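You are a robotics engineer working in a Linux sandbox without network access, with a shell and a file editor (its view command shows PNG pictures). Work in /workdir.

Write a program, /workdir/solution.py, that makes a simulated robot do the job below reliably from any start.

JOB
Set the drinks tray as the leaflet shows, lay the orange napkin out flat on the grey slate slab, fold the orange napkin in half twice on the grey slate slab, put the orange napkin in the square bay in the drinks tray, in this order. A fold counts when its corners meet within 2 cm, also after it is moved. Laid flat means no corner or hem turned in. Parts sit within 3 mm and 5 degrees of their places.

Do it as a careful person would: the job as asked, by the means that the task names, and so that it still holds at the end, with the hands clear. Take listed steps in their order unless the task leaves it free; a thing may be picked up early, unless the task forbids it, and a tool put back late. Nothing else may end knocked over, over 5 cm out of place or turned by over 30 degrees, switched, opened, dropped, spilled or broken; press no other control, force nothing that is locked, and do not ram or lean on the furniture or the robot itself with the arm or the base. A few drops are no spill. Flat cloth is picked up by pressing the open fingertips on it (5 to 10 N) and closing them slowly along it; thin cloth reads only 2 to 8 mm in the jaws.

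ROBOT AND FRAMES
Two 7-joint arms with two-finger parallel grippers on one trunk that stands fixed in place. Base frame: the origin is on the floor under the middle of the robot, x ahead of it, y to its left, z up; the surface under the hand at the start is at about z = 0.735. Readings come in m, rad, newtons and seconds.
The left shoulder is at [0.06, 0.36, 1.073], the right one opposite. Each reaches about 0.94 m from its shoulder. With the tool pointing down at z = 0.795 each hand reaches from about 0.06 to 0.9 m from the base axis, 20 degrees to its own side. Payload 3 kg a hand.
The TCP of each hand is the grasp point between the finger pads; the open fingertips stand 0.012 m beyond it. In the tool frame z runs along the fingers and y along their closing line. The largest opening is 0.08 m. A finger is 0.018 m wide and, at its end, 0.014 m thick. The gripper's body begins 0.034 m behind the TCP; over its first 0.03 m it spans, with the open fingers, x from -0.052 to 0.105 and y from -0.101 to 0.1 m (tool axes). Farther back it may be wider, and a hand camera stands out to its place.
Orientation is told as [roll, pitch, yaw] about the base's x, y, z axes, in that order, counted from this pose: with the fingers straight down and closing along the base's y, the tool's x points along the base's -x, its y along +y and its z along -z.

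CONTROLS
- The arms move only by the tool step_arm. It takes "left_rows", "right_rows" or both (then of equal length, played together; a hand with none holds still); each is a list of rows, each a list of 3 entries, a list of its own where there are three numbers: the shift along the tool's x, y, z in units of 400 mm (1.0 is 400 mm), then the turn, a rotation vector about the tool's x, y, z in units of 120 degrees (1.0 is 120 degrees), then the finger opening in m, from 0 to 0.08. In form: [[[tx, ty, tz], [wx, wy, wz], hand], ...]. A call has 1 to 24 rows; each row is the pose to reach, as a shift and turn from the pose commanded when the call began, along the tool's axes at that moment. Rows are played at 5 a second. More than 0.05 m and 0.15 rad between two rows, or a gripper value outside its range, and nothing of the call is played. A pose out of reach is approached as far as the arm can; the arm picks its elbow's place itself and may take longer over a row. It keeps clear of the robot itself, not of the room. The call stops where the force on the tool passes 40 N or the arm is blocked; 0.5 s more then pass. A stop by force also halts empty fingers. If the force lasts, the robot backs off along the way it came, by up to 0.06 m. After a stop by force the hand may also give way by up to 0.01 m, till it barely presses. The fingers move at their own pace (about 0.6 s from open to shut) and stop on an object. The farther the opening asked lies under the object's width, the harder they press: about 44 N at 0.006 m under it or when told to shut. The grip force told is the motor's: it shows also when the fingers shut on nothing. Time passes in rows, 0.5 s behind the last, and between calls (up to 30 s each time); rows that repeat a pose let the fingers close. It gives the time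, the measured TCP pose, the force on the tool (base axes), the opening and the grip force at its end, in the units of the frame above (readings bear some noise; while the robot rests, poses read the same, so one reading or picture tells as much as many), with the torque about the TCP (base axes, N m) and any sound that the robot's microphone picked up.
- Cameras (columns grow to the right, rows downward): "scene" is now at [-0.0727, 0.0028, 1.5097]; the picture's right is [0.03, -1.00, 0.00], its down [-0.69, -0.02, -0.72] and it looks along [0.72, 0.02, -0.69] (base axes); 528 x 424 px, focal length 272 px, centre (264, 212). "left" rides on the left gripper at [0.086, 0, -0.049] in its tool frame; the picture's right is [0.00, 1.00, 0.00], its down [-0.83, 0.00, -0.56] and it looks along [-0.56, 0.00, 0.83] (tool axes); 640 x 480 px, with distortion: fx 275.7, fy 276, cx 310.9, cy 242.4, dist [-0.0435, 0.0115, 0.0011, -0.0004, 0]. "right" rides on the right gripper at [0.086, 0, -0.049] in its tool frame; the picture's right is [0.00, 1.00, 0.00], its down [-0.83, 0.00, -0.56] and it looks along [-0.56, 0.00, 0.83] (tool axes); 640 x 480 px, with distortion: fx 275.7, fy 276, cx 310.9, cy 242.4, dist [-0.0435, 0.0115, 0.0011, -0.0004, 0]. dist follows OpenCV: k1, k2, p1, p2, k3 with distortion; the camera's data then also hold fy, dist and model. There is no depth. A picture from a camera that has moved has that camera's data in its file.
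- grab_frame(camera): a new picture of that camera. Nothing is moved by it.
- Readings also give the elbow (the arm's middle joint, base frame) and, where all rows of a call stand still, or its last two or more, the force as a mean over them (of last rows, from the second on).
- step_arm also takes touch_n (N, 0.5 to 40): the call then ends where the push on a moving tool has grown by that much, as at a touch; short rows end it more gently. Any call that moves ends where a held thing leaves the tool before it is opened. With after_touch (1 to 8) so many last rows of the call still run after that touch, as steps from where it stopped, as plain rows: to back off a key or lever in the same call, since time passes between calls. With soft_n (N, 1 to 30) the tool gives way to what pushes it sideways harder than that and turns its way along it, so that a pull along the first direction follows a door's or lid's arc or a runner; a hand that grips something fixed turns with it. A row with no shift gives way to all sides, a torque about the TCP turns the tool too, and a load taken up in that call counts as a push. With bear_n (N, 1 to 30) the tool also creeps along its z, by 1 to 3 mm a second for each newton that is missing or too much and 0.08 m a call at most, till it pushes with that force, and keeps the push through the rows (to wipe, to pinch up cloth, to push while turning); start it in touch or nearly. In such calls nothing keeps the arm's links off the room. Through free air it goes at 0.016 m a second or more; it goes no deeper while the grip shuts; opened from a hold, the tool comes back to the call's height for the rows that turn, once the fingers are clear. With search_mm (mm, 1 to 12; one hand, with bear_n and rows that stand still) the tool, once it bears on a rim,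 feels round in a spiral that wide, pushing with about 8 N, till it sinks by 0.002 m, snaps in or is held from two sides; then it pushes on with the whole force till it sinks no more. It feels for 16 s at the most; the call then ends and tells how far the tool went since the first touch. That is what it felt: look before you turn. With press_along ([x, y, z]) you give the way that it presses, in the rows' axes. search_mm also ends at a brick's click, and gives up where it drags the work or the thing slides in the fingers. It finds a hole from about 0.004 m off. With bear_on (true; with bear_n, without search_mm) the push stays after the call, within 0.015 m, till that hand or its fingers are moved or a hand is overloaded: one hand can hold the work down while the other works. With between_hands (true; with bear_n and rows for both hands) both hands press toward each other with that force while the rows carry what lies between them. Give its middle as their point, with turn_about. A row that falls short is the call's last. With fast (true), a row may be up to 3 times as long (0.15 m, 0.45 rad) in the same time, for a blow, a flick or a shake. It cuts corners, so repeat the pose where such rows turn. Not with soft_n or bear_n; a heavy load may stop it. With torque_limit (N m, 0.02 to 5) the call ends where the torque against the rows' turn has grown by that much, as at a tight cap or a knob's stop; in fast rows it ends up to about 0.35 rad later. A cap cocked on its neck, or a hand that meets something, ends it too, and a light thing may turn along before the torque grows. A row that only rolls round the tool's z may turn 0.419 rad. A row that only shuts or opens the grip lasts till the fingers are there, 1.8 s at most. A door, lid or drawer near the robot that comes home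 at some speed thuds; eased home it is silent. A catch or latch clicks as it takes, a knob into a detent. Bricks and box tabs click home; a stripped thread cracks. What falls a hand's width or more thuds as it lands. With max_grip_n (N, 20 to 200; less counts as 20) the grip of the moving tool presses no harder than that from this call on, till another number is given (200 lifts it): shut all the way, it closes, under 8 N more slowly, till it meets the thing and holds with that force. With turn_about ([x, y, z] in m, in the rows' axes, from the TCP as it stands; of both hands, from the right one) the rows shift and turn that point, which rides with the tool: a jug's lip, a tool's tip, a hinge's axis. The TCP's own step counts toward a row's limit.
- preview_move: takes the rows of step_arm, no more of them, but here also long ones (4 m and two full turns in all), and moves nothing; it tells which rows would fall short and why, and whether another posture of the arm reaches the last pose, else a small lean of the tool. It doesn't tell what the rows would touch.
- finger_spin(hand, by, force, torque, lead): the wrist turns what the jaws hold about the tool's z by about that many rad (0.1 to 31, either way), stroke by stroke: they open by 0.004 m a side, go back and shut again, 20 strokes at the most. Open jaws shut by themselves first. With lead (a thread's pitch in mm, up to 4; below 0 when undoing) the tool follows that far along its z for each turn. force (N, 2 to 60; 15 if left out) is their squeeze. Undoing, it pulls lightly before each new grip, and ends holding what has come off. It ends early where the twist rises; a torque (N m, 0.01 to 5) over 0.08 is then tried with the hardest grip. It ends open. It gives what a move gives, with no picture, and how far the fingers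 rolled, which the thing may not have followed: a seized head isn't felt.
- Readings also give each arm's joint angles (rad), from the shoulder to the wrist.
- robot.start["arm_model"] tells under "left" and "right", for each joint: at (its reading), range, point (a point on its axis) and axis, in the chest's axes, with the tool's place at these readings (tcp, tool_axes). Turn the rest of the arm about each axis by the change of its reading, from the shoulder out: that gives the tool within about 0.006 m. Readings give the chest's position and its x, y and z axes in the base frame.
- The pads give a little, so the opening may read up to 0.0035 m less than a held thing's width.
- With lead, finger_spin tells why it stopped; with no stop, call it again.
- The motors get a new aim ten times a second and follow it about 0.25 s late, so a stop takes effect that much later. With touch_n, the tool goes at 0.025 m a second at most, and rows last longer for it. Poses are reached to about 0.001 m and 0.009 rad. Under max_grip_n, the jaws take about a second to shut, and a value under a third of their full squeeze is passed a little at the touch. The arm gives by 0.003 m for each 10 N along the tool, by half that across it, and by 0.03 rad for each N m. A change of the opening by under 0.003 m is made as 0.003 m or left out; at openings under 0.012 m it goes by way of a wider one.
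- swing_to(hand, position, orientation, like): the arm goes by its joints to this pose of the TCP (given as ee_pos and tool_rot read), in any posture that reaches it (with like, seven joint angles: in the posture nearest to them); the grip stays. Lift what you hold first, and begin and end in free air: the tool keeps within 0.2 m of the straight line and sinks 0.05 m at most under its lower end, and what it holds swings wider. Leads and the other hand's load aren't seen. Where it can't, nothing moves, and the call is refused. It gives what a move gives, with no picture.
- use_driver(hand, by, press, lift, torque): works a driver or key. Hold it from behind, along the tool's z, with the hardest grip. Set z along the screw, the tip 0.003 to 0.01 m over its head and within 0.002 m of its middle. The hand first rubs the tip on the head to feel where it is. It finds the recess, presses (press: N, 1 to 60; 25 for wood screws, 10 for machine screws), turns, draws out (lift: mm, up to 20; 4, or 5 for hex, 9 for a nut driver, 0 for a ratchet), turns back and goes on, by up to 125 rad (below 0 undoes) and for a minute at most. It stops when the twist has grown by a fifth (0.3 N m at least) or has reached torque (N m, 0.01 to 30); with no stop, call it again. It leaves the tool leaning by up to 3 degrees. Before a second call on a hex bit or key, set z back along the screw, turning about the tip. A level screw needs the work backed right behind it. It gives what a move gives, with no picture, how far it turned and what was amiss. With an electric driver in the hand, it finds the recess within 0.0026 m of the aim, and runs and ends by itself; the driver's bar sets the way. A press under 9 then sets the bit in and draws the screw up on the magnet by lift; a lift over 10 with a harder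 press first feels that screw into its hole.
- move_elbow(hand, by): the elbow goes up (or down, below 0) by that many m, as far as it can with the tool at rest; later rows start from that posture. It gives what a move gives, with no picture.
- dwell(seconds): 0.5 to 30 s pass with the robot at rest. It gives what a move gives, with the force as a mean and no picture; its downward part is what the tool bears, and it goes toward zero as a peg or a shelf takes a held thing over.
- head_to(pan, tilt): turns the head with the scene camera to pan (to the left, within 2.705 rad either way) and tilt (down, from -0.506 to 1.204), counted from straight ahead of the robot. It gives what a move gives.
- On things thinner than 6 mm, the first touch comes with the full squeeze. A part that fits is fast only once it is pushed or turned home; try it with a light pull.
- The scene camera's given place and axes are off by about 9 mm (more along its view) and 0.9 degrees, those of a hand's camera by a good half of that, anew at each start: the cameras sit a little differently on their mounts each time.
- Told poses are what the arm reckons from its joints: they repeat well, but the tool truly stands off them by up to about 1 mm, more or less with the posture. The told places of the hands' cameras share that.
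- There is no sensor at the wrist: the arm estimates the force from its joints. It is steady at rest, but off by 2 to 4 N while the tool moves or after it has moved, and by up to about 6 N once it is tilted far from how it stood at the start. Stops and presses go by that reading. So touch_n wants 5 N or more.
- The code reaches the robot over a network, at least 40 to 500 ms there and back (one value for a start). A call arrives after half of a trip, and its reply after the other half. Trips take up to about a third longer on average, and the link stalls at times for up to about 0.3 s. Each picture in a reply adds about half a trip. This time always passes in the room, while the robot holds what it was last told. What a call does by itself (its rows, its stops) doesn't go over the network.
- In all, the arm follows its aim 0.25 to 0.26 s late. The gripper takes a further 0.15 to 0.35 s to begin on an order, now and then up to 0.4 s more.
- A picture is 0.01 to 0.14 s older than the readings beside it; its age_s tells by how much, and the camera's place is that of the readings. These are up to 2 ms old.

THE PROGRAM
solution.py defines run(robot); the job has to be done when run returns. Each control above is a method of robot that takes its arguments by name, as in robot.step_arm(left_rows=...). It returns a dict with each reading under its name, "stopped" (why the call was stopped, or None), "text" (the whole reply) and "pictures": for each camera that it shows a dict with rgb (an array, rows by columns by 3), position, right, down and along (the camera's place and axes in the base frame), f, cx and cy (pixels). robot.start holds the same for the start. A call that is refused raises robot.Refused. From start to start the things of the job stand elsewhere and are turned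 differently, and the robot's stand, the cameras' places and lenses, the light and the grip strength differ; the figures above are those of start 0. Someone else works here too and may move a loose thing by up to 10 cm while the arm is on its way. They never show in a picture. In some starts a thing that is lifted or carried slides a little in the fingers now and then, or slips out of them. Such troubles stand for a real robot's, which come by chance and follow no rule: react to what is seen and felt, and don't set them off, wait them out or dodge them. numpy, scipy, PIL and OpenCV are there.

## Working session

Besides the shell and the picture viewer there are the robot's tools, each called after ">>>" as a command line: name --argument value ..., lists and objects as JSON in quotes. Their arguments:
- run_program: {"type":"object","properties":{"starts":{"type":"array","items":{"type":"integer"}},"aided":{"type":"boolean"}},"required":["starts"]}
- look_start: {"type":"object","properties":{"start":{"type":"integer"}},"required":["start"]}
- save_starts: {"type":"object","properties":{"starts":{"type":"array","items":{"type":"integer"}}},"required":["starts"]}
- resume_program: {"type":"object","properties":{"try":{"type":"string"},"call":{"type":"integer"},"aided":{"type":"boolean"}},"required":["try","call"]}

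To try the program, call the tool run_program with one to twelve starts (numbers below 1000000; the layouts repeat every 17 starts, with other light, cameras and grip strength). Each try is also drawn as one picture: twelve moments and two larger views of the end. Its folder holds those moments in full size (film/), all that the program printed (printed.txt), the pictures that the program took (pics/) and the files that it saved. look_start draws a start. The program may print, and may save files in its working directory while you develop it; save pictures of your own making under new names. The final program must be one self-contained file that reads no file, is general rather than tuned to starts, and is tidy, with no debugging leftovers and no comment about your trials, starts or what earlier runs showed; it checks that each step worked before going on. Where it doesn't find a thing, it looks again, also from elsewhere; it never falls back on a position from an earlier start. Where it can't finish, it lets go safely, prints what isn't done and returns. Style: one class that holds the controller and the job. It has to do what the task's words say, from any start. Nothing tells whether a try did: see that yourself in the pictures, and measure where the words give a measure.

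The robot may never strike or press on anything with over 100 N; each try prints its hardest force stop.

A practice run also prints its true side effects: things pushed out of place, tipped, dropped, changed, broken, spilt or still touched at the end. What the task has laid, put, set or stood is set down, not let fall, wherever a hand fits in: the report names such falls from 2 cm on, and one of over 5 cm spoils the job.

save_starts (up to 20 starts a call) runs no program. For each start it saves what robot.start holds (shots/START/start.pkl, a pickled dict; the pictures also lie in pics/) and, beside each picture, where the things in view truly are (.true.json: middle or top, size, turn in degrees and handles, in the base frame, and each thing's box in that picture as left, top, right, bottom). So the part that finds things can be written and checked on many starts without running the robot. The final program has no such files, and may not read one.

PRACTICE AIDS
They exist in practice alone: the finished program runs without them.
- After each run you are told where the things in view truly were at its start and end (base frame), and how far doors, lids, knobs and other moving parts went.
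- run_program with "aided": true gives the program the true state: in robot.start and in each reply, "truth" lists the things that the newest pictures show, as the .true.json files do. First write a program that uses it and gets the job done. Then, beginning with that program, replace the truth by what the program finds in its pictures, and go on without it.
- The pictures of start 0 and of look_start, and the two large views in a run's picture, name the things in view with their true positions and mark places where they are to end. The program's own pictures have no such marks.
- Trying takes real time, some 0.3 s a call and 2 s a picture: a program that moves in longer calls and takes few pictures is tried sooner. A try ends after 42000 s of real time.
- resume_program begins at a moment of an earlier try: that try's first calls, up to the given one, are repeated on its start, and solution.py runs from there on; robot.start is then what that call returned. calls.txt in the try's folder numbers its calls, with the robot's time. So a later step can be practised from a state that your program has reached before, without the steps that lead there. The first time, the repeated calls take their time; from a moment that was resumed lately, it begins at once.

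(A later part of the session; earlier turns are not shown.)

```bash
cd /workdir; sed -n 330,420p dev/p8_cloth.py; cat dev/p5_plan.py
```

```text
        turn = np.clip(wrap(bearing(across(HEMS[k])) - bearing(side)), -0.5, 0.5)
        self.drag(start, goal - 0.035 * HEMS[k] + start - starts[0], bearing(across(side)), turn)

    def stroke(self, spot, way, stops, opening):
        """Pass the left fingertips over the cloth through stops of (distance from the spot along this way, height), if there is room."""
        axes = self.footing("left", spot + stops[-1][0] * way, self.either_way("left", spot, bearing(way)), opening)
        if axes is not None:
            self.make_room_for("left")
            self.hover("left", spot + stops[0][0] * way, axes, opening, 0.06)
            lowest = TABLE + np.abs(axes[2, [2, 0]]) @ FINGER[0][:2]
            self.through("left", [(at(spot + ahead * way, lowest + up), axes) for ahead, up in stops], step=0.008)
        return axes is not None

    def wipe_corners(self, napkin):
        """Stroke outwards over the corners that do not show whole, along a hem where room is short, and press them flat."""
        frame = cv2.boxPoints(cv2.minAreaRect(napkin.outline.astype(np.float32))).astype(float)
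        stops = (-0.06, 0.016), (-0.05, 0.005), (0.01, 0.004), *[(0.019, 0.001)] * 5, (0.025, 0.04)
        for point in napkin.points[~napkin.whole]:
            corner = frame[length(frame - point).argmin()]
            outward = bearing(corner - frame.mean(axis=0))
            for turn, inset in ((0.0, 0.03), (0.45, 0.027), (-0.45, 0.027), (0.8, 0.025), (-0.8, 0.025), (0.0, 0.045)):
                if self.stroke(corner - inset * heading(outward), heading(outward + turn), stops, 0.004):
                    break

    def turn_over_edge(self, napkin, quarters):
        """Turn the open napkin and slide it out over the table's edge, which opens tucked corners as it is drawn back."""
        askew = bearing(napkin.sides[0] - napkin.sides[2])
        self.drag(napkin.points.mean(axis=0), np.array([self.edge + 0.075, self.stage[1] + 0.01]), askew, quarters * np.pi / 2 - askew, 0.08)

    def lies_flat(self, napkin):
        on_slab = np.all((napkin.points > self.slab[0]) & (napkin.points < self.slab[1]))
        shortfall = NAPKIN - length(napkin.sides).min() + 0.008 * np.sum(~napkin.whole)
        return on_slab and napkin.share > 0.985 and shortfall < 0.012

    def spread_napkin(self, folded):
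        """Open the napkin, lay it down and draw it smooth, as often as it takes to see it lie flat.

        The hem by which it was held stays creased and would droop over the table's edge, so that is turned to the right.
        """
        goals = (self.stage[0] - 0.015, self.folding_lane(NAPKIN)) + NAPKIN / 2 * HEMS
        drawn = wiped = combed = smoothed = rotated = laid = opened = failed = 0
        while self.state["time_s"] < PATIENCE:
            try:
                napkin = self.find_napkin()
                flat = self.lies_flat(napkin) and (wiped or napkin.whole.all())
                if flat and rotated:
                    return napkin
                near_hem = napkin.whole[[0, 3]].all() and abs(length(napkin.sides[3]) - NAPKIN + 0.005) < 0.02
                if flat:
                    drawn, wiped, smoothed, rotated = 0, 0, 0, 1
                    self.turn_over_edge(napkin, 1)
                elif napkin.outline[:, 0].min() < self.edge + (0.035 if napkin.share > 0.85 else 0.008) and napkin.share > 0.35 and not drawn:
                    drawn += 1
                    self.draw_hem(napkin, 1, goals[1])
                elif not napkin.whole.all() and napkin.share > 0.88 and not wiped:
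                    wiped += 1
                    self.wipe_corners(napkin)
                elif not napkin.whole.all() and napkin.share > 0.9 and combed < 2:
                    drawn, wiped, combed = 0, 0, combed + 1
                    self.turn_over_edge(napkin, (0, -1, 1, 0)[napkin.whole.argmin()])
                elif napkin.whole.all() and napkin.share > 0.7 + 0.07 * smoothed and smoothed < 4:
                    smoothed += 1
                    k = np.sum((goals - napkin.points - napkin.sides / 2) * HEMS, axis=1).argmax()
                    self.draw_hem(napkin, k, goals[k] + 0.008 * HEMS[k])
                elif (near_hem and (opened or not folded) or napkin.share > 0.92) and laid < 2:
                    laid += 1
                    if self.corner_grip("right", napkin.points[0] + (0.01, 0), across(unit(napkin.sides[3])))[1] is None:
                        self.draw_hem(napkin, 3, goals[3] + 0.02 * HEMS[3])
                        continue
                    drawn = wiped = combed = smoothed = rotated = 0
                    self.take_near_corners(napkin)
                    self.lay_out()
                else:
                    drawn = wiped = combed = smoothed = rotated = laid = 0
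                    grip = self.first_grip(napkin, opened * (napkin.share > 0.7) + failed // 2, failed % 2, folded and not opened)
                    opened += 1
                    self.open_out(*grip)
                    self.lay_out()
                failed = 0
            except Mishap as mishap:
                self.note(mishap)
                failed += 1
                self.put_down()
        raise Unfinished("the napkin does not lie flat")
    # ------------------------------------------------------ reach and clearance

    def wrist(self, hand, positions, axes):
        """Where the wrist is for these poses of the tool, with the arm as little stretched as can be."""
        along = axes[..., 2]
        flange = positions - WRIST_BACK * along
        home = at(self.shoulder[hand] - flange, 0.0)
        return flange + WRIST_ASIDE * unit(home - np.sum(home * along, axis=-1)[..., None] * along)

    def spare_reach(self, hand, positions, axes):
        return ARM_LENGTH - length(self.wrist(hand, positions, axes) - self.shoulder[hand])

    def within_reach(self, hand, position, axes):
        short = max(0.0, 0.002 - self.spare_reach(hand, position, axes))
        return position + short * unit(at(self.shoulder[hand] - position, 0.0)), axes

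    def easy_yaw(self, hand, position):
        """The yaw at which the last joint is in the middle of its range."""
        return bearing(position - self.shoulder[hand]) - SIDE[hand] * np.pi / 4

    def surface_points(self, part):
        profile = PROFILES[part.kind]
        levels = np.union1d(profile[:, 1], np.arange(0, profile[-1, 1], 0.012))
        circle = heading(np.linspace(0, 2 * np.pi, 16, endpoint=False))
        return self.to_room(part, np.concatenate([at(np.interp(z, profile[:, 1], profile[:, 0]) * circle, z) for z in levels]))

    def obstacles(self, leave_out=None):
        deck = self.grid(-TRAY_HALF, TRAY_HALF + 0.002, 0.017)
        deck = at(self.on_tray(deck[np.any(np.abs(deck - BAY_MIDDLE) > BAY_HALF - 0.002, axis=-1)]), TRAY_TOP)
        corners = np.array([(1, 1), (-1, 1), (-1, -1), (1, -1), (1, 1)])
        walls = [at(self.on_tray(middle + half * np.linspace(corners[:-1], corners[1:], count).reshape(-1, 2)), TRAY_TOP)
                 for middle, half, count in ((0.0, TRAY_HALF, 40), (BAY_MIDDLE, BAY_HALF, 20))]
        return np.concatenate([deck, *walls, self.leaflet, self.heap] + [self.surface_points(p) for p in self.parts if p is not leave_out])

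    def clearance(self, hand, positions, axes, opening, points):
        """For each of the tool's poses, the gap between the hand and the table or the nearest point."""
        points = points[length(points - positions.mean(axis=0)) < 0.33]
        points = np.vstack([points, [[9.0, 9.0, 9.0]]]).astype(np.float32)
        x, y, z = np.moveaxis((points - positions[:, None].astype(np.float32)) @ axes.astype(np.float32), -1, 0)

        def outside(*gaps):
            depth = np.minimum(np.max(gaps, axis=0).min(axis=1), 0)
            return np.sqrt(sum(np.maximum(gap, 0) ** 2 for gap in gaps).min(axis=1)) + depth

        def beyond(value, low, high):
            return np.abs(value - float(low + high) / 2) - float(high - low) / 2

        gaps = [outside(*(beyond(v, a, b) for v, a, b in zip((x, y, z), low, high))) for low, high in HAND_BOXES]
        gaps += [outside(np.hypot(x, y) - radius, beyond(z, low, high)) for radius, low, high in HAND_DRUMS]
        thickness = 0.015 + 0.012 * ramp(-z, 0.008, 0.022)
        gaps.append(1.6 * outside(np.abs(x) - 0.01, np.abs(np.abs(y) - (opening + thickness) / 2) - thickness / 2, beyond(z, -0.035, 0.012)))
        wrist = self.wrist(hand, positions, axes)
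        for back in (0.0, 0.08, 0.16):
            joint = wrist + back * unit(self.shoulder[hand] - wrist)
            gaps += [length(points - joint[:, None]).min(axis=1) - 0.075, joint[:, 2] - 0.06 - TABLE]
        gaps.append(positions[:, 2] + (axes[:, 2] @ HAND_CORNERS.T).min(axis=1) - TABLE)
        return np.min(gaps, axis=0)

    def lean_and_twist(self, hand, position, axes):
        """The tool's lean as a rotation vector, and its yaw counted within the range of the last joint."""
        lean = swing(-UP, axes[..., 2])
        yaw = bearing(-(rotation(-lean) @ axes)[..., 0])
        easy = self.easy_yaw(hand, position)
        return lean, easy + wrap(yaw - easy)

    def sweep(self, hand, start, end, count):
        """Poses from start to end that take the wrist the way round that it can go."""
        (lean0, yaw0), (lean1, yaw1) = self.lean_and_twist(hand, *start), self.lean_and_twist(hand, *end)
        return [self.within_reach(hand, start[0] + (end[0] - start[0]) * s,
                                  rotation(lean0 + (lean1 - lean0) * s) @ attitude(yaw0 + (yaw1 - yaw0) * s))
                for s in np.linspace(0, 1, count)]

    def travel(self, hand, position, axes, opening=None):
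        """Rise as little as clears everything on the way, go over and sink to the pose."""
        position, (here, facing) = np.asarray(position, float), self.pose(hand)
        points = self.obstacles()
        lowest = max(here[2], position[2])
        for height in np.arange(lowest, max(lowest, 1.06) + 0.001, 0.015):
            route = self.sweep(hand, (at(here, height), facing), (at(position, height), axes), 16)
            if all(self.passes(hand, pose, points) for pose in route):
                break
        rise = self.line(self.pose(hand), route[0], self.rows_needed(self.pose(hand), route[0], 0.03), self.opening[hand])
        opening = self.opening[hand] if opening is None else opening
        rows = sum(max(length(b[0] - a[0]) / 0.04, length(turn_between(a[1], b[1])) / 0.13) for a, b in zip(route, route[1:]))
        over = [(*pose, opening) for pose in self.sweep(hand, route[0], route[-1], int(rows) + 2)]
        sink = self.line(route[-1], (position, axes), self.rows_needed(route[-1], (position, axes), 0.025), opening)
        return self.play({hand: rise + over + over[-1:] + sink})

    def passes(self, hand, pose, points):
        if self.held[hand]:
            load = self.surface_points(self.carried(hand, pose))
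            centre = load.mean(axis=0)
            under = length((points - centre)[:, :2]) < length((load - centre)[:, :2]).max() + 0.015
            if points[under, 2].max(initial=TABLE) + 0.012 > load[:, 2].min():
                return False
        return self.clearance(hand, pose[0][None], pose[1][None], 0.07, points)[0] > 0.018

    def swing_arm(self, hand, position, axes, posture=None):
        """Go by the joints to this pose, in the posture nearest to a given one; False if the arm cannot."""
        options = {"like": list(posture)} if posture else {}
        angles = Rotation.from_matrix(axes @ FINGERS_DOWN).as_euler("xyz")
        try:
            self.state.update(self.robot.swing_to(hand=hand, position=position.tolist(), orientation=angles.tolist(), **options))
        except self.robot.Refused:
            return False
        return True

    def park(self, hand):
        """Bring a hand out of the way, and its arm back to an easy posture."""
        rest = np.array([0.38, SIDE[hand] * 0.56, 1.03])
        axes = attitude(self.easy_yaw(hand, rest))
        if length(self.pose(hand)[0] - rest) > 0.02:
            self.travel(hand, rest, axes)
        x, _, z = self.pose(hand)[0]
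        if z > TABLE + (0.08 if x < 0.52 else 0.2) and np.abs(np.subtract(self.state[hand + "_joint angles"], REST_POSTURE)).max() > 0.5:
            if not self.swing_arm(hand, rest, axes, REST_POSTURE) and self.swing_arm(hand, rest, axes):
                self.swing_arm(hand, rest, axes, REST_POSTURE)

    def make_room_for(self, hand):
        self.park(OTHER[hand])
        joints = self.state[hand + "_joint angles"]
        if (abs(joints[2]) > 1.0 or abs(joints[4]) > 2.0) and not self.held[hand] and hand not in self.pinching:
            self.park(hand)

    def inspect(self, point, count=3, distance=0.25):
        """Pictures of a point from sides as different as one hand can get to."""
        hand = "left" if point[1] > 0.03 else "right"
        pitches, yaws = (angles.ravel() for angles in np.meshgrid([0.9, 0.6, 0.3, 0.1, -0.1], YAWS[::2]))
        axes = Rotation.from_euler("yz", np.c_[pitches, yaws]).as_matrix() @ FINGERS_DOWN
        positions, gazes = point - axes @ (EYE + distance * GAZE), axes @ GAZE
        twist = np.abs(self.lean_and_twist(hand, positions, axes)[1] - self.easy_yaw(hand, positions))
        room = self.clearance(hand, positions, axes, 0.08, self.obstacles())
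        merit = np.minimum(20 * self.spare_reach(hand, positions, axes), 0) - 10 * (twist > 2.7) - 10 * (room < 0.02) - 0.02 * twist
        self.make_room_for(hand)
        views, apart = [], 2.0 - gazes[:, 2]
        for _ in range(count):
            best = np.argmax(merit + apart)
            apart = np.minimum(apart, length(gazes - gazes[best]))
            self.travel(hand, positions[best], axes[best], 0.08)
            views.append(self.look(hand))
        return views
```

```bash
cd /workdir; cat dev/p9_fold.py dev/tail.py
```

```text
    # ------------------------------------------- folding and stowing the napkin

    @staticmethod
    def tip_pose(hand, spot, height, tilt, apart=0.0, turn=0.0):
        """The pose with the fingertips here, the jaws closing fore and aft, and the fingers tilted to point ahead."""
        axes = rotation(turn * UP) @ rotation([0.0, -tilt, 0.0]) @ attitude(ABREAST[hand], -apart)
        return at(spot, TABLE + height) - FINGER[0][0] * axes[:, 2], axes

    def folding_pose(self, hand, spot, height, apart, turn=0.0):
        """The pose as upright and as near to this height as the reach and the room allow, and its tilt."""
        tilts = np.arange(0.0, 0.9, 0.02)
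        positions, axes = map(np.array, zip(*(self.tip_pose(hand, spot, height + 0.015 * tilt, tilt, apart, turn) for tilt in tilts)))
        positions[:, 2] = np.maximum(positions[:, 2], TABLE + 0.006 - (axes[:, 2] @ HAND_CORNERS.T).min(axis=1))
        room = self.clearance(hand, positions, axes, 0.02, self.obstacles())
        best = np.argmax(5 * np.minimum(room, 0.005) + np.minimum(self.spare_reach(hand, positions, axes), 0.003))
        return self.within_reach(hand, positions[best], axes[best]), tilts[best]

    def slide_out(self, napkin, lane, overhang):
        """Draw the near hem out over the table's edge; gives its two corners."""
        self.draw_hem(napkin, 3, np.array([self.edge - overhang, lane]))
        depths, napkin = length(napkin.sides[[0, 2]]), self.survey_napkin()
        ends = napkin.outline[napkin.outline[:, 0] < self.edge + 0.045, 1]
        hems = napkin.points[[1, 2], 0] - depths
        self.note((hems, self.edge))
        if len(ends) < 4 or np.abs(hems - self.edge + overhang).max() > 0.012:
            raise Mishap("the napkin's hem does not lie along the table's edge")
        hems = (hems + self.edge - overhang) / 2
        return {"right": np.array([hems[0], ends.min() + 0.002]), "left": np.array([hems[1], ends.max() - 0.003])}

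    def scoop(self, lanes, strokes, apart):
        """Raise a finger of each hand under the overhanging hem and close on it, which takes all layers.

        Then each hand in turn strokes the hem out to its corner while the other one holds it.
        """
        crowded = np.ptp(list(lanes.values())) < 0.15

        def pose(hand, back, height, aside, opening=0.08):
            lean = apart[hand] + 10 * crowded * max(-aside, 0.0)
            ahead, up = (-back, height) + opening / 2 * heading(SCOOP_TILT) + FINGER[0][1] * lean * across(heading(SCOOP_TILT))
            return self.tip_pose(hand, (self.edge + ahead, lanes[hand] + SIDE[hand] * aside), up, SCOOP_TILT, lean)

        def close(hand, asides, openings):
            path = [(*pose(hand, 0.002, 0.005, aside, w), max(w - 0.004, min(openings))) for aside, w in np.broadcast(asides, openings)]
            self.play({hand: path}, max_grip_n=20)
            if not min(openings):
                self.play({hand: path[-1:]})
                self.pinching.add(hand)
                self.check_pinches()

        self.make_room_for(next(iter(lanes)))
        for hand in lanes:
            position, axes = pose(hand, 0.05, 0.13, 0.05)
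            upright = position + 0.06 * UP, attitude(ABREAST[hand])
            if not self.swing_arm(hand, *upright, EDGE_POSTURES[hand][0]):
                self.travel(hand, *upright)
                self.swing_arm(hand, *upright, EDGE_POSTURES[hand][0])
            self.swing_arm(hand, position, axes, EDGE_POSTURES[hand][1])
            self.through(hand, [pose(hand, 0.045, height, 0.05) for height in (0.06, -0.027)], 0.08, 0.025)
        for hand in reversed(lanes):
            for stops, step in ((((0.045, -0.027),), 0.02), (((0.002, -0.027), (0.002, -0.027), (0.002, 0.004)), 0.006)):
                self.through(hand, [pose(hand, *stop, -strokes[hand]) for stop in stops], step=step)
                self.check_arrival(hand, pose(hand, *stops[-1], -strokes[hand])[0])
            close(hand, -strokes[hand], np.linspace(0.08, 0.008 if self.pinching else 0.0, 20))
        for hand in [hand for hand in lanes if strokes[hand]]:
            if hand in self.pinching:
                close(hand, -strokes[hand], [0.008])
            close(hand, np.arange(-strokes[hand], 0.001, 0.005), [0.008])
            close(hand, 0.0, [0.004, 0.0])
        self.rel('shut')
        if max(self.width(hand) for hand in lanes) > CROSSWISE:
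            raise Mishap("the hem stands crosswise in the jaws")

    def take_hem(self, napkin, lane, insets, strokes, apart):
        """Get the near hem into the hands, each so far in from the corner named for it; gives the corners and the hands' lanes."""
        depth = length(napkin.sides[0])
        for overhang in OVERHANGS:
            try:
                corners = self.slide_out(napkin, lane, overhang)
                lanes = {hand: corners[side][1] - SIDE[side] * inset for hand, (side, inset) in insets.items()}
                self.scoop(lanes, strokes, apart)
                return corners, lanes
            except Mishap as mishap:
                self.note(mishap)
                self.release(insets)
                self.draw_hem(self.survey_napkin(), 1, np.array([self.slab[0, 0] + 0.015 + depth, lane]))
                napkin = self.survey_napkin()
                if abs(length(napkin.sides[[0, 2]]) - depth).max() > 0.012:
                    break
        raise Mishap("the hands do not get hold of the napkin's hem")

    def far_corner(self, hand, point):
        """The corner near this point where the far hem of the lying half meets its side."""
        napkin = self.see_napkin(self.look(hand), TABLE + 0.004)
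        ahead, out = ((napkin.outline - point) * (1, SIDE[hand])).T if napkin else np.zeros((2, 0))
        side = out[(np.abs(ahead + 0.04) < 0.018) & (np.abs(out) < 0.045)]
        end = ahead[(np.abs(out - np.median(side) + 0.035) < 0.025) & (np.abs(ahead) < 0.045)] if len(side) else []
        if len(end) < 5:
            raise Mishap("the napkin has not followed the hands")
        return point + (np.median(end), SIDE[hand] * np.median(side))

    def folding_lane(self, width):
        """Where the middle of a napkin this wide has to lie for the right hand to fold it most upright."""
        lanes = np.arange(self.slab[0, 1] + 0.02 + width / 2, self.slab[1, 1] - 0.012 - width / 2, 0.007)
        return min(lanes, key=lambda lane: 0.1 * abs(lane - self.stage[1]) + sum(
            self.folding_pose("right", (self.slab[0, 0] + ahead, lane - width / 2 + 0.013), 0.009, 0.24)[1] for ahead in (0.115, 0.125, 0.145)))

    def fold(self, napkin, width, strokes, apart, allowance, thickest=CROSSWISE):
        """Take the near corners over to the far ones."""
        lane = self.folding_lane(width)
        corners, lanes = self.take_hem(napkin, lane, {hand: (hand, INSET) for hand in HANDS}, strokes, apart)
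        if max(self.width(hand) for hand in HANDS) > thickest:
            self.release(HANDS)
            raise Mishap("the hem is doubled over in the jaws")
        spare = {hand: self.edge - corners[hand][0] + 0.006 for hand in HANDS}

        def go(spots, stops, step, turn=0.0):
            routes = {hand: [self.folding_pose(hand, spot + ahead * heading(turn), height, apart[hand], turn)[0] for ahead, height in stops]
                      for hand, spot in spots.items()}
            self.together(routes, step)

        far, shift = self.slab[0, 0] + 0.008 + NAPKIN / 2, lane - width / 2 - corners["right"][1]
        spots = {hand: np.array([far - NAPKIN + spare[hand], lanes[hand] + shift]) for hand in HANDS}
        go(spots, ((0.055, 0.025), (0.0, 0.025), (0.04, 0.074), (0.111, 0.103)), 0.012)
        self.check_pinches()
        goals = {hand: self.far_corner(hand, np.array([far, corners[hand][1] + shift])) for hand in HANDS}
        self.rel('apex', [])
        line = unit(goals["left"] - goals["right"])
        spots = {hand: goals[hand] - SIDE[hand] * INSET * line + spare[hand] * across(line) + allowance[hand] for hand in HANDS}
        go(spots, ((-0.05, 0.063), (-0.02, 0.03), (0.0, 0.009)), 0.008, bearing(-across(line)))
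        self.rel('down')
        self.play({hand: [(*self.pose(hand), 0.02)] * 3 for hand in HANDS})
        self.pinching.clear()
        go(spots, ((0.01, 0.01), (0.02, 0.01), (0.03, 0.01), (0.02, 0.06)), 0.008, bearing(-across(line)))
        layers = 0.003 + 0.0025 * NAPKIN / width
        self.stroke((goals["left"] + goals["right"]) / 2, HEMS[1], ((-0.045, 0.016), (-0.022, 0.014), *[(-0.005, layers)] * 2, (0.0, 0.04)), 0.07)
        return self.check_folded(self.survey_napkin(), width, (2,) if width < NAPKIN else (1, 2))

    def check_folded(self, napkin, width, corners=()):
        """A layer that sticks out or is turned in shows in the outline's size or shape."""
        excess = length(napkin.sides[:3]) - (NAPKIN / 2, width, NAPKIN / 2)
        frame = napkin.points.astype(np.float32)
        bulge = max(abs(cv2.pointPolygonTest(frame, point.tolist(), True)) for point in napkin.outline)
        self.note((excess, round(bulge, 4), [round(self.stagger(napkin, k), 4) for k in corners]))
        if excess.max() > 0.017 or excess.min() < -0.02 or bulge > 0.016 or any(self.stagger(napkin, k) > 0.0195 for k in corners):
            raise Mishap("the napkin's corners do not meet")
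        return napkin

    def turn_napkin(self, napkin, turn, goal):
        """Press on the folded napkin's middle, turn it, and slide it to lie square at the goal."""
        place = np.array([goal[0], self.stage[1]])
        for _ in range(4):
            middle, askew = napkin.points.mean(axis=0), bearing(across(napkin.sides[3] - napkin.sides[1]) + napkin.sides[0] - napkin.sides[2])
            if not turn and abs(askew) < 0.15 and length(middle - goal) < 0.02:
                return napkin
            self.drag(middle, place, askew + np.pi / 2 * (length(napkin.sides[0]) > 0.2), turn - askew, 0.08)
            napkin, place, turn = self.survey_napkin(), goal, 0.0
        raise Mishap("the napkin does not follow the fingers")

    def find_bay(self, hand):
        """The middle of the bay, for which the tray is looked for anew if it has been moved."""
        if not self.tray_stays(self.look_down(hand, self.on_tray(BAY_MIDDLE)), 0.7):
            self.find_tray(hand)
        return self.on_tray(BAY_MIDDLE)

    def stow(self, napkin):
        """Take the folded napkin by its four hems, near the corners, and lay it in the bay."""
        hand = "left" if self.on_tray(BAY_MIDDLE)[1] > self.tray[1] else "right"
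        bay, turn = self.find_bay(hand), wrap(self.tray[2] + np.pi / 2, np.pi)
        lane = min(self.stage[1], self.shoulder[hand][1] + 0.655)
        napkin = self.turn_napkin(napkin, np.pi, np.array([self.slab[0, 0] + 0.09, lane]))
        corners, lanes = self.take_hem(napkin, lane, {hand: ("right", 0.045)}, {hand: 0.0}, {hand: 0.0})
        lane = lanes[hand]
        middle = bay + (lane - (corners["left"][1] + corners["right"][1]) / 2) * across(heading(turn))

        def over_bay(ahead, height, tilt=SCOOP_TILT):
            return self.within_reach(hand, *self.tip_pose(hand, middle + ahead * heading(turn), height, tilt, 0.0, turn))

        for route, step in (([self.tip_pose(hand, (self.edge + 0.06, lane), 0.14, SCOOP_TILT)], 0.012),
                            ([self.tip_pose(hand, (self.edge + 0.07, middle[1]), 0.15, SCOOP_TILT), over_bay(0.05, 0.155), over_bay(0.075, 0.14)], 0.02),
                            ([over_bay(0.04, 0.112), over_bay(-0.005, 0.075), over_bay(-0.046, 0.027, 0.5)], 0.01)):
            self.through(hand, route, step=step)
            self.rel('stow', ['scene', hand])
            self.check_pinches()
            self.check_arrival(hand, route[-1][0])
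        self.fingers(hand, [0.02] * 3)
        self.pinching.clear()
        self.through(hand, [over_bay(-0.086, 0.067, 0.5)], step=0.008)
        napkin = self.see_round(hand, self.find_bay(hand))
        if not napkin or not self.in_bay(self.check_folded(napkin, NAPKIN / 2).outline, -0.004).all():
            raise Mishap("the napkin does not lie within the bay")

    # ------------------------------------------------------------------ the job

    def serve_napkin(self):
        """Spread, fold and stow the napkin, beginning anew if a step spoils it."""
        self.find_slab(self.view_from_above(np.array([0.69, self.tray[1] + 0.37])))
        limits = itertools.cycle((DOUBLED, DOUBLED, CROSSWISE))
        while self.state["time_s"] < PATIENCE:
            try:
                folded, self.steps_done = self.steps_done > 1, 1
                napkin = self.spread_napkin(folded)
                self.steps_done = 2
                napkin = self.fold(napkin, **FIRST_FOLD, thickest=next(limits))
                napkin = self.turn_napkin(napkin, np.pi / 2, np.array([self.slab[0, 0] + 0.15, self.folding_lane(NAPKIN / 2)]))
                napkin = self.fold(napkin, **SECOND_FOLD)
                self.steps_done = 3
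                self.stow(napkin)
                return
            except Mishap as mishap:
                self.note(mishap)
                self.put_down()
        raise Unfinished("the napkin does not stay folded")

    def free_hands(self):
        """Lower what the hands hold till it touches, let go of it and bring them clear."""
        if self.pinching:
            self.put_down()
        for hand in HANDS:
            if self.held[hand]:
                part = self.carried(hand)
                for spot in self.halfway_spots(part, 0.04)[:1]:
                    self.bring(hand, self.pose(hand)[0] + spot - part.foot + 0.04 * UP, self.pose(hand)[1])
                self.move(hand, at(self.pose(hand)[0], TABLE), step=0.005, touch_n=6)
                self.let_go(hand, self.carried(hand))
        for hand in sorted(HANDS, key=lambda hand: -self.pose(hand)[0][0]):
            self.park(hand)

    def run(self):
        try:
            self.set_tray()
            self.serve_napkin()
        except (Unfinished, self.robot.Refused) as trouble:
            print(f"Not done: {', '.join(STEPS[self.steps_done:])} ({trouble})")
        finally:
            with contextlib.suppress(self.robot.Refused):
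                self.free_hands()


def run(robot):
    DrinksTrayJob(robot).run()
```

```bash
cd /workdir; cat dev/p7_clothvision.py; cat dev/ed.py; cat dev/x20.py; cat dev/xp.py | head -80
```

```text
    # -------------------------------------------------------- seeing the napkin

    def find_slab(self, view):
        """The slab's low and high corner: the grey patch, with the napkin on it, left of the tray."""
        places = self.grid((0.45, self.tray[1]), (1.0, self.tray[1] + 0.7), 0.002)
        colours, seen = self.plan_view(view, at(places, TABLE))
        red, yellow, light = self.tones(view, colours)
        grey = seen & (red > -0.25) & (red + yellow < 0.08) & (light < -0.2)
        grey = self.largest(ndimage.binary_opening(grey, np.ones((5, 5))))
        self.slab = np.array([[places[grey][:, k][order].item() for k, order in enumerate(ends)]
                              for ends in np.argsort(places[grey], axis=0)[[40, -40]]])
        border = self.grid(self.slab[0] + (-0.012, 0.03), (self.slab[0, 0] + 0.012, self.slab[1, 1] - 0.03), 0.0005)
        slope = ndimage.gaussian_filter(self.plan_view(view, at(border, TABLE))[0], (1.5, 4, 0), order=(1, 0, 0))
        self.slab[0, 0] = np.median(border[length(slope).argmax(axis=0), 0, 0])
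        tray_end = self.on_tray(TRAY_HALF * np.array([(1, 1), (1, -1), (-1, 1), (-1, -1)]))[:, 1].max()
        self.stage = np.array([self.slab[:, 0].mean(), (max(tray_end + 0.02, self.slab[0, 1]) + self.slab[1, 1]) / 2])
        beside = self.grid((self.slab[0, 0], self.slab[1, 1] + 0.028), self.slab[1] + (0.05, 0.2), 0.015).reshape(-1, 2)
        self.heap = np.concatenate([at(beside, TABLE + 0.01), at(beside, TABLE + 0.03), at(beside + (0, 0.07), TABLE + 0.05)])

    @property
    def edge(self):
        """How far ahead the table begins."""
        return self.slab[0, 0] - TABLE_MARGIN

    @staticmethod
    def largest(mask):
        labels, count = ndimage.label(mask)
        return labels == 1 + np.bincount(labels.ravel(), minlength=2)[1:].argmax()

    def in_bay(self, points, margin=0.0):
        return np.all(np.abs(self.in_tray(points) - BAY_MIDDLE) < BAY_HALF - margin, axis=-1)

    def see_napkin(self, view, height=TABLE + 0.002, area=None):
        """The napkin's outline, anticlockwise in steps of 2 mm."""
        low, high = self.slab + [[0.003 - TABLE_MARGIN, -0.14], [0.06, 0.1]] if area is None else area
        places = self.grid(low, high, 0.001)
        colours, seen = self.plan_view(view, at(places, height))
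        red, yellow, light = self.tones(view, colours)
        plain = np.all((places > self.slab[0] + 0.005) & (places < self.slab[1] - 0.005), axis=-1)
        plain &= np.any(np.abs(self.in_tray(places)) > TRAY_HALF + [0.03, 0.015], axis=-1)
        shining = plain & (red > 0.08) & (light > -0.1)
        plain |= self.in_bay(places, 0.005)
        orange = shining | np.where(plain, red > 0.25, ((red > 0.56) | (red > yellow + 0.24)) & (light > -0.55))
        mask = ndimage.binary_fill_holes(self.largest(ndimage.binary_opening(orange & seen, np.ones((3, 3)))))
        if mask.sum() < 3000:
            return None
        contour = max(cv2.findContours(mask.T.astype(np.uint8), cv2.RETR_EXTERNAL, cv2.CHAIN_APPROX_NONE)[0], key=len)[::-1, 0]
        contour = low + 0.001 * ndimage.gaussian_filter1d(contour.astype(float), 1.5, axis=0, mode="wrap")
        run = np.append(0.0, np.cumsum(length(np.diff(contour, axis=0))))
        outline = np.column_stack([np.interp(np.arange(0, run[-1], 0.002), run, values) for values in contour.T])
        napkin = SimpleNamespace(outline=outline, share=1e-6 * mask.sum() / NAPKIN ** 2, centre=places[mask].mean(axis=0),
                                 corners=self.outline_corners(outline), points=self.quadrilateral(outline))
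        napkin.sides = np.roll(napkin.points, -1, axis=0) - napkin.points
        napkin.whole = np.array([self.is_whole(outline, self.corner_near(napkin, point)) for point in napkin.points])
        return napkin

    @staticmethod
    def straight_run(points):
        """Direction and length of the straight stretch with which a piece of outline begins."""
        for count in range(8, len(points)):
            way = unit(points[count] - points[2])
            if np.abs((points[2:count] - points[2]) @ across(way)).max() > 0.0015 + 0.00004 * count:
                break
        return unit(points[min(count - 1, 20)] - points[2]), 0.002 * (count - 1)

    def corner_at(self, outline, index):
        """A point of the outline with the two edges that leave it."""
        around = np.roll(outline, -index, axis=0)
        ways, runs = zip(self.straight_run(around), self.straight_run(np.roll(around[::-1], 1, axis=0)))
        return SimpleNamespace(index=index, point=around[0], ways=np.array(ways), runs=np.array(runs))

    def outline_corners(self, outline):
        """The outline's sharp points."""
        turn = wrap(bearing(np.roll(outline, -10, axis=0) - outline) - bearing(outline - np.roll(outline, 10, axis=0)))
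        corners = []
        for index in np.flatnonzero((turn == ndimage.maximum_filter1d(turn, 15, mode="wrap")) & (turn > 0.7)):
            piece = outline.take(index + np.arange(-10, 11), axis=0, mode="wrap")
            corners.append(self.corner_at(outline, index + np.argmax(piece[5:-5] @ across(piece[0] - piece[-1])) - 5))
        return corners

    def corner_near(self, napkin, point, reach=0.015):
        return min((c for c in napkin.corners if length(c.point - point) < reach), key=lambda c: length(c.point - point), default=None)

    @staticmethod
    def quadrilateral(outline):
        """The four points of an outline that enclose the most, anticlockwise from the near right one."""
        diagonals = heading(np.radians(cv2.minAreaRect(outline.astype(np.float32))[2] + np.arange(45, 360, 90)))
        points = outline[np.argmax(outline @ diagonals.T, axis=0)]
        for k in list(range(4)) * 2:
            points[k] = outline[np.argmax(outline @ across(points[k - 1] - points[k - 3]))]
        return np.roll(points, -points.sum(axis=1).argmin(), axis=0)

    @staticmethod
    def is_whole(outline, corner):
        """Whether two straight hems run right up to this point and meet there squarely."""
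        if corner is None:
            return False
        around = np.roll(outline, -corner.index, axis=0)
        starts, ways = around[[9, -9]], unit(around[[24, -24]] - around[[9, -9]])
        return abs(ways[0] @ ways[1]) < 0.26 and np.abs(np.sum((corner.point - starts) * across(ways), axis=1)).max() < 0.008

    @staticmethod
    def stagger(napkin, k):
        """How far apart the outermost tips of the layers lie at a corner of the folded napkin."""
        near = napkin.outline[length(napkin.outline - napkin.points[k]) < 0.05]
        ways = unit([napkin.sides[k - 1] - napkin.sides[k - 3], napkin.sides[k - 2] - napkin.sides[k]])
        return length(np.subtract(*near[np.argmax(near @ (ways + 0.35 * ways[::-1]).T, axis=0)]))

    def hanging_share(self):
        """How much of the napkin's face the head sees hanging between the hands."""
        view, (x, right, top), left = self.look("scene"), self.pose("right")[0], self.pose("left")[0][1]
        places = np.insert(self.grid((right - 0.05, top - 0.3), (left + 0.05, top), 0.004), 0, x, axis=-1)
        return self.largest(self.tones(view, self.plan_view(view, places)[0])[0] > 0.56).sum() * (0.004 / NAPKIN) ** 2

    @staticmethod
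    def depth_in(napkin, point):
        return cv2.pointPolygonTest(napkin.outline.astype(np.float32), point.tolist(), True)
def edit(f,*pairs):
    s=open(f).read()
    for a,b in pairs:
        assert s.count(a)==1,(f,a,s.count(a)); s=s.replace(a,b)
    open(f,'w').write(s)
def swap(f,start,end,new):
    s=open(f).read(); a=s.index(start); b=s.index(end,a) if end else len(s); open(f,'w').write(s[:a]+new+s[b:])
import glob
P0,P1,P2,P3,P4,P5,P6,P7,P8,P9=sorted(glob.glob('/workdir/dev/p[0-9]*.py'))
class XT(XF):
    def survey_napkin(s):
        s.t1=getattr(s,'t1',s.state['time_s'])
        if s.state['time_s']-s.t1>1700: raise Unfinished('time')
        return super().survey_napkin()
    def find_bay(s,h):
        s.tag='findbay'; r=super().find_bay(h); s.tag='mid'; return r
@guarded
def run(robot):
    XT(robot).run(); print('END')
import glob,traceback
class XP(X):
    def look(s,c):
        v=super().look(c)
        if s.slab is not None: s.ntop=s.n; s.tell(s.tag)
        return v
    def tell(s,tag):
        try:
            n=s.nap(); C=s.corners()
            print('SHOT',s.n,tag,s.state['time_s'],'open',n['lies_open'],'top',n['top_z'],np.round((C-[0,0,TABLE])*1e3).astype(int).tolist(),'sides',np.round(length(C-np.roll(C,1,0))*1e3))
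        except Exception as e: print('SHOT',s.n,tag,'no truth')
    def mark(s,a,b):
        f=glob.glob(f'{s.ntop:03d}*.pkl')[0]; d=pickle.load(open(f,'rb')); d.setdefault('marks',[]).append((a,b)); pickle.dump(d,open(f,'wb'))
    def survey_napkin(s):
        s.tag='top'; n=super().survey_napkin(); s.tag='mid'
        print(f'NAP {n.share:.2f}',n.whole.astype(int),np.round(length(n.sides)*1e3).astype(int)); return n
    def pinch(s,h,spot,axes,*a):
        if axes is not None: d=axes[:2,1]*s.opening[h]/2; s.mark(spot-d,spot+d)
        try: super().pinch(h,spot,axes,*a)
        finally: s.log('pinch',h)
    def drag(s,a,b,*k): s.mark(a,b); super().drag(a,b,*k)
    def hang(s,*a):
        r=super().hang(*a); print(f'SPAN {r:.3f}'); return r
    ROUNDS=24; ntop=0
    def study(s,cams):
        n=s.ntop; s.tag='study'
        for c in cams: s.look(c)
        s.tag='mid'; s.ntop=n
    def corner_below(s,*a):
        s.tag='low'
        try: return super().corner_below(*a)
        finally: s.tag='mid'
    def gaps(s,m):
        C=s.corners(); D=length(C[:,None]-C[None]); print('GAPS',m,np.sort(np.round(D[np.triu_indices(4,1)]*1e3).astype(int)))
    def note(s,m):
        if isinstance(m,Exception): print('MISHAP',m,[f.name for f in traceback.extract_tb(m.__traceback__)][1:],s.state['time_s'])
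        else: print('NOTE',*m)
    def find_slab(s,v):
        super().find_slab(v); print('INIT',s.slab.ravel(),s.stage,s.state['time_s']); s.keep()
    def prepare(s):
        try: s.set_tray()
        except Unfinished as e: print('TRAY',e); raise
        s.tag='start'; s.find_slab(s.view_from_above(np.array([0.69,s.tray[1]+0.37])))
        print('INIT',s.slab.ravel(),s.stage,s.state['time_s']); s.keep()
    KEEP=('mount','white','tray','parts','leaflet','heap','slab','stage')
    def keep(s): pickle.dump({k:getattr(s,k) for k in s.KEEP},open('state.pk','wb'))
    @classmethod
    def resume(cls,robot,run):
        st=pickle.load(open(sorted(glob.glob(f'/workdir/runs/{run}/*.pkl'))[0],'rb'))['st']; st.update({k:v for k,v in robot.start.items() if k!='pictures'})
        st.update(robot.dwell(seconds=0.5))
        s=cls(SimpleNamespace(start=st)); s.robot=robot; s.__dict__.update(pickle.load(open(f'/workdir/runs/{run}/state.pk','rb'))); s.keep()
        s.opening={h:0.0 if s.width(h)<0.012 else min(0.08,s.width(h)) for h in HANDS}; print('INIT'); return s
def guarded(f):
    def run(robot):
        try: f(robot)
        except Exception: print('CRASH',traceback.format_exc()[-700:])
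    return run
```

```bash
cd /workdir; ls runs; cat dev/lq.py | head -40; python3 dev/lq.py 050 | cut -c1-900
```

```text
002_start1
003_start0
004_start0
005_start0
005_start1
005_start3
005_start4
006_start0
006_start1
006_start10
006_start12
006_start13
006_start19
006_start24
006_start28
006_start3
006_start5
006_start6
006_start9
007_start0
007_start1
007_start9
008_start12
008_start14
008_start2
008_start5
008_start7
008_start9
009_start0
009_start11
009_start3
009_start8
010_start0
010_start10
010_start13
010_start6
011_start0
011_start12
011_start13
012_start0
012_start1
012_start10
012_start12
012_start9
013_start1
014_start1
015_start1
016_start1
017_start0
017_start1
017_start12
017_start3
017_start6
018_start0
018_start1
018_start12
018_start3
018_start6
019_start0
019_start1
019_start12
019_start3
019_start6
020_start15
020_start17
020_start20
020_start22
020_start23
020_start29
020_start36
020_start42
021_start0
022_start3
023_start3
024_start3
025_start3
026_start3
027_start3
028_start3
029_start3
030_start3
031_start3
032_start3
033_start3
034_start3
035_start51
035_start52
035_start53
035_start57
035_start58
035_start60
035_start63
035_start64
036_start3
037_start65
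037_start66
037_start67
037_start68
037_start70
037_start74
037_start80
037_start81
038_start82
038_start83
038_start84
038_start85
038_start86
038_start87
038_start88
038_start89
038_start90
038_start91
038_start92
038_start93
039_start100
039_start101
039_start102
039_start103
039_start104
039_start105
039_start94
039_start95
039_start96
039_start97
039_start98
039_start99
040_start106
040_start107
040_start108
040_start109
040_start110
040_start111
040_start112
040_start113
040_start114
040_start115
040_start116
040_start117
041_start118
041_start119
041_start120
041_start121
041_start122
041_start123
041_start124
041_start125
041_start126
041_start127
041_start128
041_start129
043_start130
043_start131
043_start132
043_start133
043_start134
043_start135
043_start136
043_start137
043_start138
043_start139
043_start140
043_start141
044_start138
045_start138
046_start138
047_start138
048_start138
049_start142
049_start143
049_start144
049_start145
049_start146
049_start147
049_start148
049_start149
049_start150
049_start151
049_start152
049_start153
050_start154
050_start155
050_start156
050_start157
050_start158
050_start159
050_start160
050_start161
050_start162
050_start163
050_start164
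050_start165
# one-line cloth log
import sys,re,subprocess,glob
for r in sorted(sum((glob.glob(f'/workdir/runs/{a}*') for a in sys.argv[1:]),[]),key=lambda r:(r.split('_')[0],int(r.split('start')[1]))):
    t=subprocess.run(['python3','/workdir/dev/lp.py',r.split('/')[-1]],capture_output=True,text=True).stdout
    t=re.sub(r'INIT \[.*?\] \[.*?\] ([\d]+)\.\d',r' t\1',t)
    def g(m):
        v=list(map(int,m.group(1).split())); return m.group(0) if len(v)!=6 else '' if v[0]>150 else f'<{v[0]},{v[1]}>' if v[2]>100 else f'<{v[5]}>'
    t=re.sub(r'\[([\d ]+)\]',g,t); t=re.sub(r'\n(\d+):0\.',r'|\1:.',t); t=t.replace('DRAW','D').replace('LAY_','').replace('TURN','T').replace(' 1111','').replace('0.','.').replace('OUT t ','t').replace('OUT c ','c')
    print(re.sub(' +',' ',t.strip().replace('== ','').replace('_start','/').replace('\n','|')).replace(' |','|'))
050/154 t492|93:.28 0001 OPEN p2.2 t287~1 p1.8 S316 L.89 c219~1 p1.8 S229 H.79 L.77|100:.78 1101 D|101:.96 0111 WIPE|102:.96 T|103:.8 0111 D|104:.92 D|105:.98 1011 WIPE|106:.98 FOLD D|107:.95|112:.5 1011 <3,10> T|113:.5 1101 <3,9>|114:.49 1101 <3,9> FOLD D|115:.5 <3,9>|120:.27 <11> STOW tray 121 [ 1. -.3 4.3] [.88] T|122:.27 <10> D|123:.26 <13> tray 131 [ .3 -.3 -1.6] [.9] 1110 <9> END
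050/155 t563|80:.3 0010 OPEN p2.3 t275~0 p.0 p2.0 S310 L.56 c202~0 p2.0 S208 H.62 L.53|88:.6 0011 D|89:.7 0011 OPEN p2.0 t258~1 p.0 p2.0 S316 L.64 c230~2 p2.0 S235 H.80 L.71|97:.73 1011 D|98:.94 1011 WIPE|99:.95 1011 T|100:.77 D|101:.98 T|102:.81 1011 D|103:.98 1011 WIPE|104:.98 FOLD D|105:.96 MIS fold|107:.96 D|108:.97 T|109:.81 D|110:.99 FOLD D|111:.97 MIS fold|113:.98 D|114:1.0 T|115:.83 D|116:.99 FOLD D|117:.98|122:.52 <8,13> T|123:.51 <8,12> FOLD D|124:.51 <8,15>|129:.26 <11> STOW tray 130 [ .3 .5 -1.5] [.98] T|131:.27 <11> D|132:.27 <16> tray 140 [ .2 -.4 .8] [.96] <12> END
050/156 t435|79:.33 0001 OPEN p2.6 t268~0 p1.9 S291 L.83 c227~2 p1.9 S235 H.84 L.70|86:.74 D|87:.97 0111 WIPE|88:.97 T|89:.84 D|90:.96 FOLD D|91:.97|96:.5 <8,8> T|97:.5 <6,8>|98:.49 <6,8> FOLD D|99:.5 <6,6>|104:.26 <10> STOW tray 105 [.9 .4 .8] [.93] T|106:.26 <11> D|107:.26 <13> tray 115 [.4 .3 1.3] [.91] <10> END
050/157 t444|81:.4 1010 OPEN p2.0 t249~20 t299~1 t297~2 p2.0 S324 L.44 c208~1 p2.0 S217 H.66 L.65|90:.7 1011 D|91:.94 1011 WIPE|92:.94 T|93:.81 0111 D|94:.97 FOLD D|95:.95|100:.51 <6,9> T|101:.49 <7,9>|102:.49 <6,9> FOLD D|103:.5 <8,8>|108:.26 <10> STOW tray 109 [1.3 .6 2.3] [.86] T|110:.26 <9> D|111:.26 <10> tray 119 [-.8 .2 -1.1] [.85] <9> END
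050/158 t530|87:.25 0001 OPEN p1.7 t279~1 p2.2 S312 L.75 c224~1 p2.0 S224 H.76 L.72|94:.75 D|95:.96 T|96:.84 D|97:.97 FOLD D|98:.97|103:.49 <8,11> T|104:.48 <8,13>|105:.48 <8,12> FOLD D|106:.49 <8,13>|111:.26 1011 <14> STOW tray 112 [ .2 -.2 -.6] [.92] T|113:.26 <14>|114:.27 <14> D|115:.27 <16> tray 123 [.1 .1 .9] [.93] <12> END
050/159 t562|87:.33 0101 OPEN p2.2 t241~2 t242~2 p.0 p1.6 S281 L.80 c216~0 p2.2 S214 H.52 H.52 H.53 H.52 L.86 !r(arm) !r(arm)|99:.78 1101 TAKE p2.0 p2.2 S224 H.76 L.53|104:.6 0110 D|105:.83 0111 WIPE|106:.85 0111 T|107:.8 D|108:.96 T|109:.81 D|110:.97 FOLD D|111:.97|116:.51 1011 <13,32> MIS fold>folded|117:.51 1011 OPEN p2.0 t290~2 p1.8 S312 L.50 c208~1 p2.0 S214 H.64 L.42 !r(arm) MIS right lay_out>carry>arrival|124:.4 1000 D|125:.48 1000 OPEN p2.2 t250~35 t274~11 p2.2 S303 L.63 c222~2 p1.8 S224 H.67 L.44|133:.48 0010 D|134:.68 1011 OPEN p2.0 t299~3 p2.0 S322 L.58 c183~15 p2.2 S209 H.66 L.62|141:.64 D|142:.95 0101 WIPE|143:.94 0111 T|144:.8 D|145:.96 0101 WIPE|146:.96 T|147:.81 1011 D|148:.96 FOLD D|149:.98 0111 !l(lost) MIS fold|151:.9 D|152:.96 T|153:.8 0111 D|154:.95 0101 WIPE|155:.94 D|156:.93 D|157:.97 1011 T|158:.8 1110 D|159:.97 FOLD D|160:.97|165:.51 1011 <4,20> T|166:.5 1101 <4,
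050/160 t487|91:.26 0001 OPEN p9.7 t302~2 p.4 S338 L.68 c239~1 p1.7 S235 H.77 L.73|98:.77 D|99:.98 T|100:.81 1110 D|101:.99 FOLD D|102:.97|107:.5 <6,12> T|108:.5 1101 <7,12>|109:.49 <7,12> FOLD D|110:.5 <9,12>|115:.26 1101 <13> STOW tray 116 [ 1. -.2 .8] [.97] T|117:.26 0111 <12> D|118:.26 <13> tray 126 [-. -.2 .1] [.98] <12> END
050/161 t525|93:.33 0101 OPEN p2.2 t247~18 t249~15 p3.2 S256 L.54 c172~0 p2.0 t222~1 p2.0 S226 L.68 c189~22 p2.0 S185 H.59 L.52 !r(arm) !r(arm)|105:.56 0011 D|106:.73 1011 TAKE p2.7 p2.0 S214 H.62 L.51 !r(force) MIS right lay_out>carry>arrival !r(force)|111:.54 0111 D|112:.73 0111 OPEN p2.0 t271~7 p2.0 S318 L.57 c212~3 p1.8 S224 H.83 L.73|119:.76 D|120:.94 1011 WIPE|121:.94 1011 T|122:.75 D|123:.92 1011 WIPE|124:.92 1011 T|125:.77 1110 D|126:.96 T|127:.82 D|128:.97 1011 WIPE|129:.97 1011 TAKE p2.0 p2.2 S234 H.82 L.69|134:.72 D|135:.97 1011 WIPE|136:.97 1011 T|137:.72 1100 D|138:.87 D|139:.93 D|140:.95 T|141:.81 D|142:.96 1011 WIPE|143:.96 1011 T|144:.74 1110 D|145:.88 D|146:.92 D|147:.96 FOLD D|148:.96 !r(lost)|153:.49 <8,19> T|154:.49 <10,18>|155:.51 <8,19> FOLD D|156:.51 <9,22>|161:.27 1011 <16> STOW tray 162 [-.3 -.9 -4.6] [.89] T|163:.27 0111 <16> D|164:.26 <16> tray 172 [.5 .3 .1] [
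050/162 t699|111:.4 1010 OPEN p2.5 t265~1 p1.8 S291 L.84 c227~1 p1.6 S235 H.80 L.72|118:.73 D|119:.95 T|120:.82 1110 D|121:.96 1011 WIPE|122:.96 1011 T|123:.75 1110 D|124:.9 D|125:.97 FOLD D|126:.97 MIS fold|128:.97 D|129:.97 T|130:.74 0111 D|131:.83 1110 OPEN p2.1 t302~3 p.5 S336 L.54 c230~1 p2.1 S235 H.78 L.66|138:.69 1011 D|139:.92 1001 WIPE|140:.92 1011 T|141:.78 D|142:.94 D|143:.94 0111 WIPE|144:.95 T|145:.8 0111 D|146:.95 FOLD D|147:.96 MIS fold|149:.88 0111 D|150:.96 T|151:.8 D|152:.97 FOLD D|153:.97 MIS slide_out|154:.97 D|155:.98 D|156:.95|161:.5 1101 <17,24> MIS fold>folded|162:.5 1101 OPEN p1.8 t284~3 p1.8 S307 L.58 c201~1 p2.1 S223 H.72 L.57|169:.62 1011 D|170:.85 1011 WIPE|171:.85 1011 TAKE p1.8 p2.1 S221 H.71 L.71|176:.72 1011 D|177:.93 1011 WIPE|178:.93 1011 T|179:.68 D|180:.85 0111 WIPE|181:.94 0111 T|182:.77 D|183:.96 T|184:.77 D|185:.96 1011 WIPE|186:.96 D|187:.98 FOLD 
050/163 t503|92:.31 0001 OPEN p2.4 t272~2 p1.8 S296 L.83 c220~0 p1.8 S227 H.80 L.69|99:.71 D|100:.96 T|101:.81 1011 D|102:.96 1011 WIPE|103:.97 1011 FOLD D|104:.95 1011|109:.5 <8,10> T|110:.5 <8,10>|111:.5 <8,9> FOLD D|112:.5 <7,9>|117:.26 <12> STOW tray 118 [ 2.6 -3.4 -13. ] [.96] T|119:.26 0111 <13> D|120:.26 <15> tray 128 [ .4 -.1 .6] [.96] <11> END
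050/164 t436|79:.3 0101 OPEN p2.5 t286~1 p1.8 S325 L.64 c235~1 p2.1 S236 H.82 L.70|86:.74 D|87:.96 T|88:.79 0111 D|89:.92 D|90:.96 FOLD D|91:.95|96:.52 1101 <9,15> T|97:.5 1110 <8,15>|98:.5 1110 <9,16> FOLD D|99:.5 <9,15>|104:.27 1101 <25> MIS fold>folded|105:.27 OPEN p2.0 t275~1 p2.0 S301 L.49 c204~14 p2.1 S202 H.66 L.52|112:.59 0110 D|113:.69 D|114:.71 OPEN p2.2 t276~1 p1.9 S306 L.49 c143~1 p1.8 t315~5 p2.1 S336 L.39 c192~3 p4.4 S231 H.53 H.54 H.53 H.52 L.82|128:.74 0011 OPEN p1.2 t267~7 p1.8 S304 L.78 c213~4 p4.0 S224 H.80 L.70 !r(arm)|135:.73 D|136:.96 D|137:.97 D|138:.96 D|139:.97 D|140:.96 T|141:.77 0111 D|142:.96 FOLD D|143:.94 MIS fold|145:.91 D|146:.97 T|147:.83 0111 D|148:.98 FOLD D|149:.95|154:.5 <11,18> T|155:.5 <10,19>|156:.5 <11,19> FOLD D|157:.52 <13,19>|162:.25 <11> STOW tray 163 [ 1.1 -.3 1.3] [.9] T|164:.26 <11> D|165:.27 <15> tray 173 [-.4 -.4 .1] [.9] <11> END
050/165 t452|79:.42 0001 OPEN p2.3 t255~1 p2.0 S291 L.76 c232~1 p2.2 S235 H.83 L.72|86:.74 D|87:.96 T|88:.8 D|89:.96 FOLD D|90:.96|95:.48 <4,12> T|96:.49 <5,10> FOLD D|97:.5 <11,12>|102:.25 <16> STOW tray 103 [.4 1.2 2.9] [.97] T|104:.26 <15> D|105:.25 <24> tray 113 [-. .1 .1] [.94] <14> END
```

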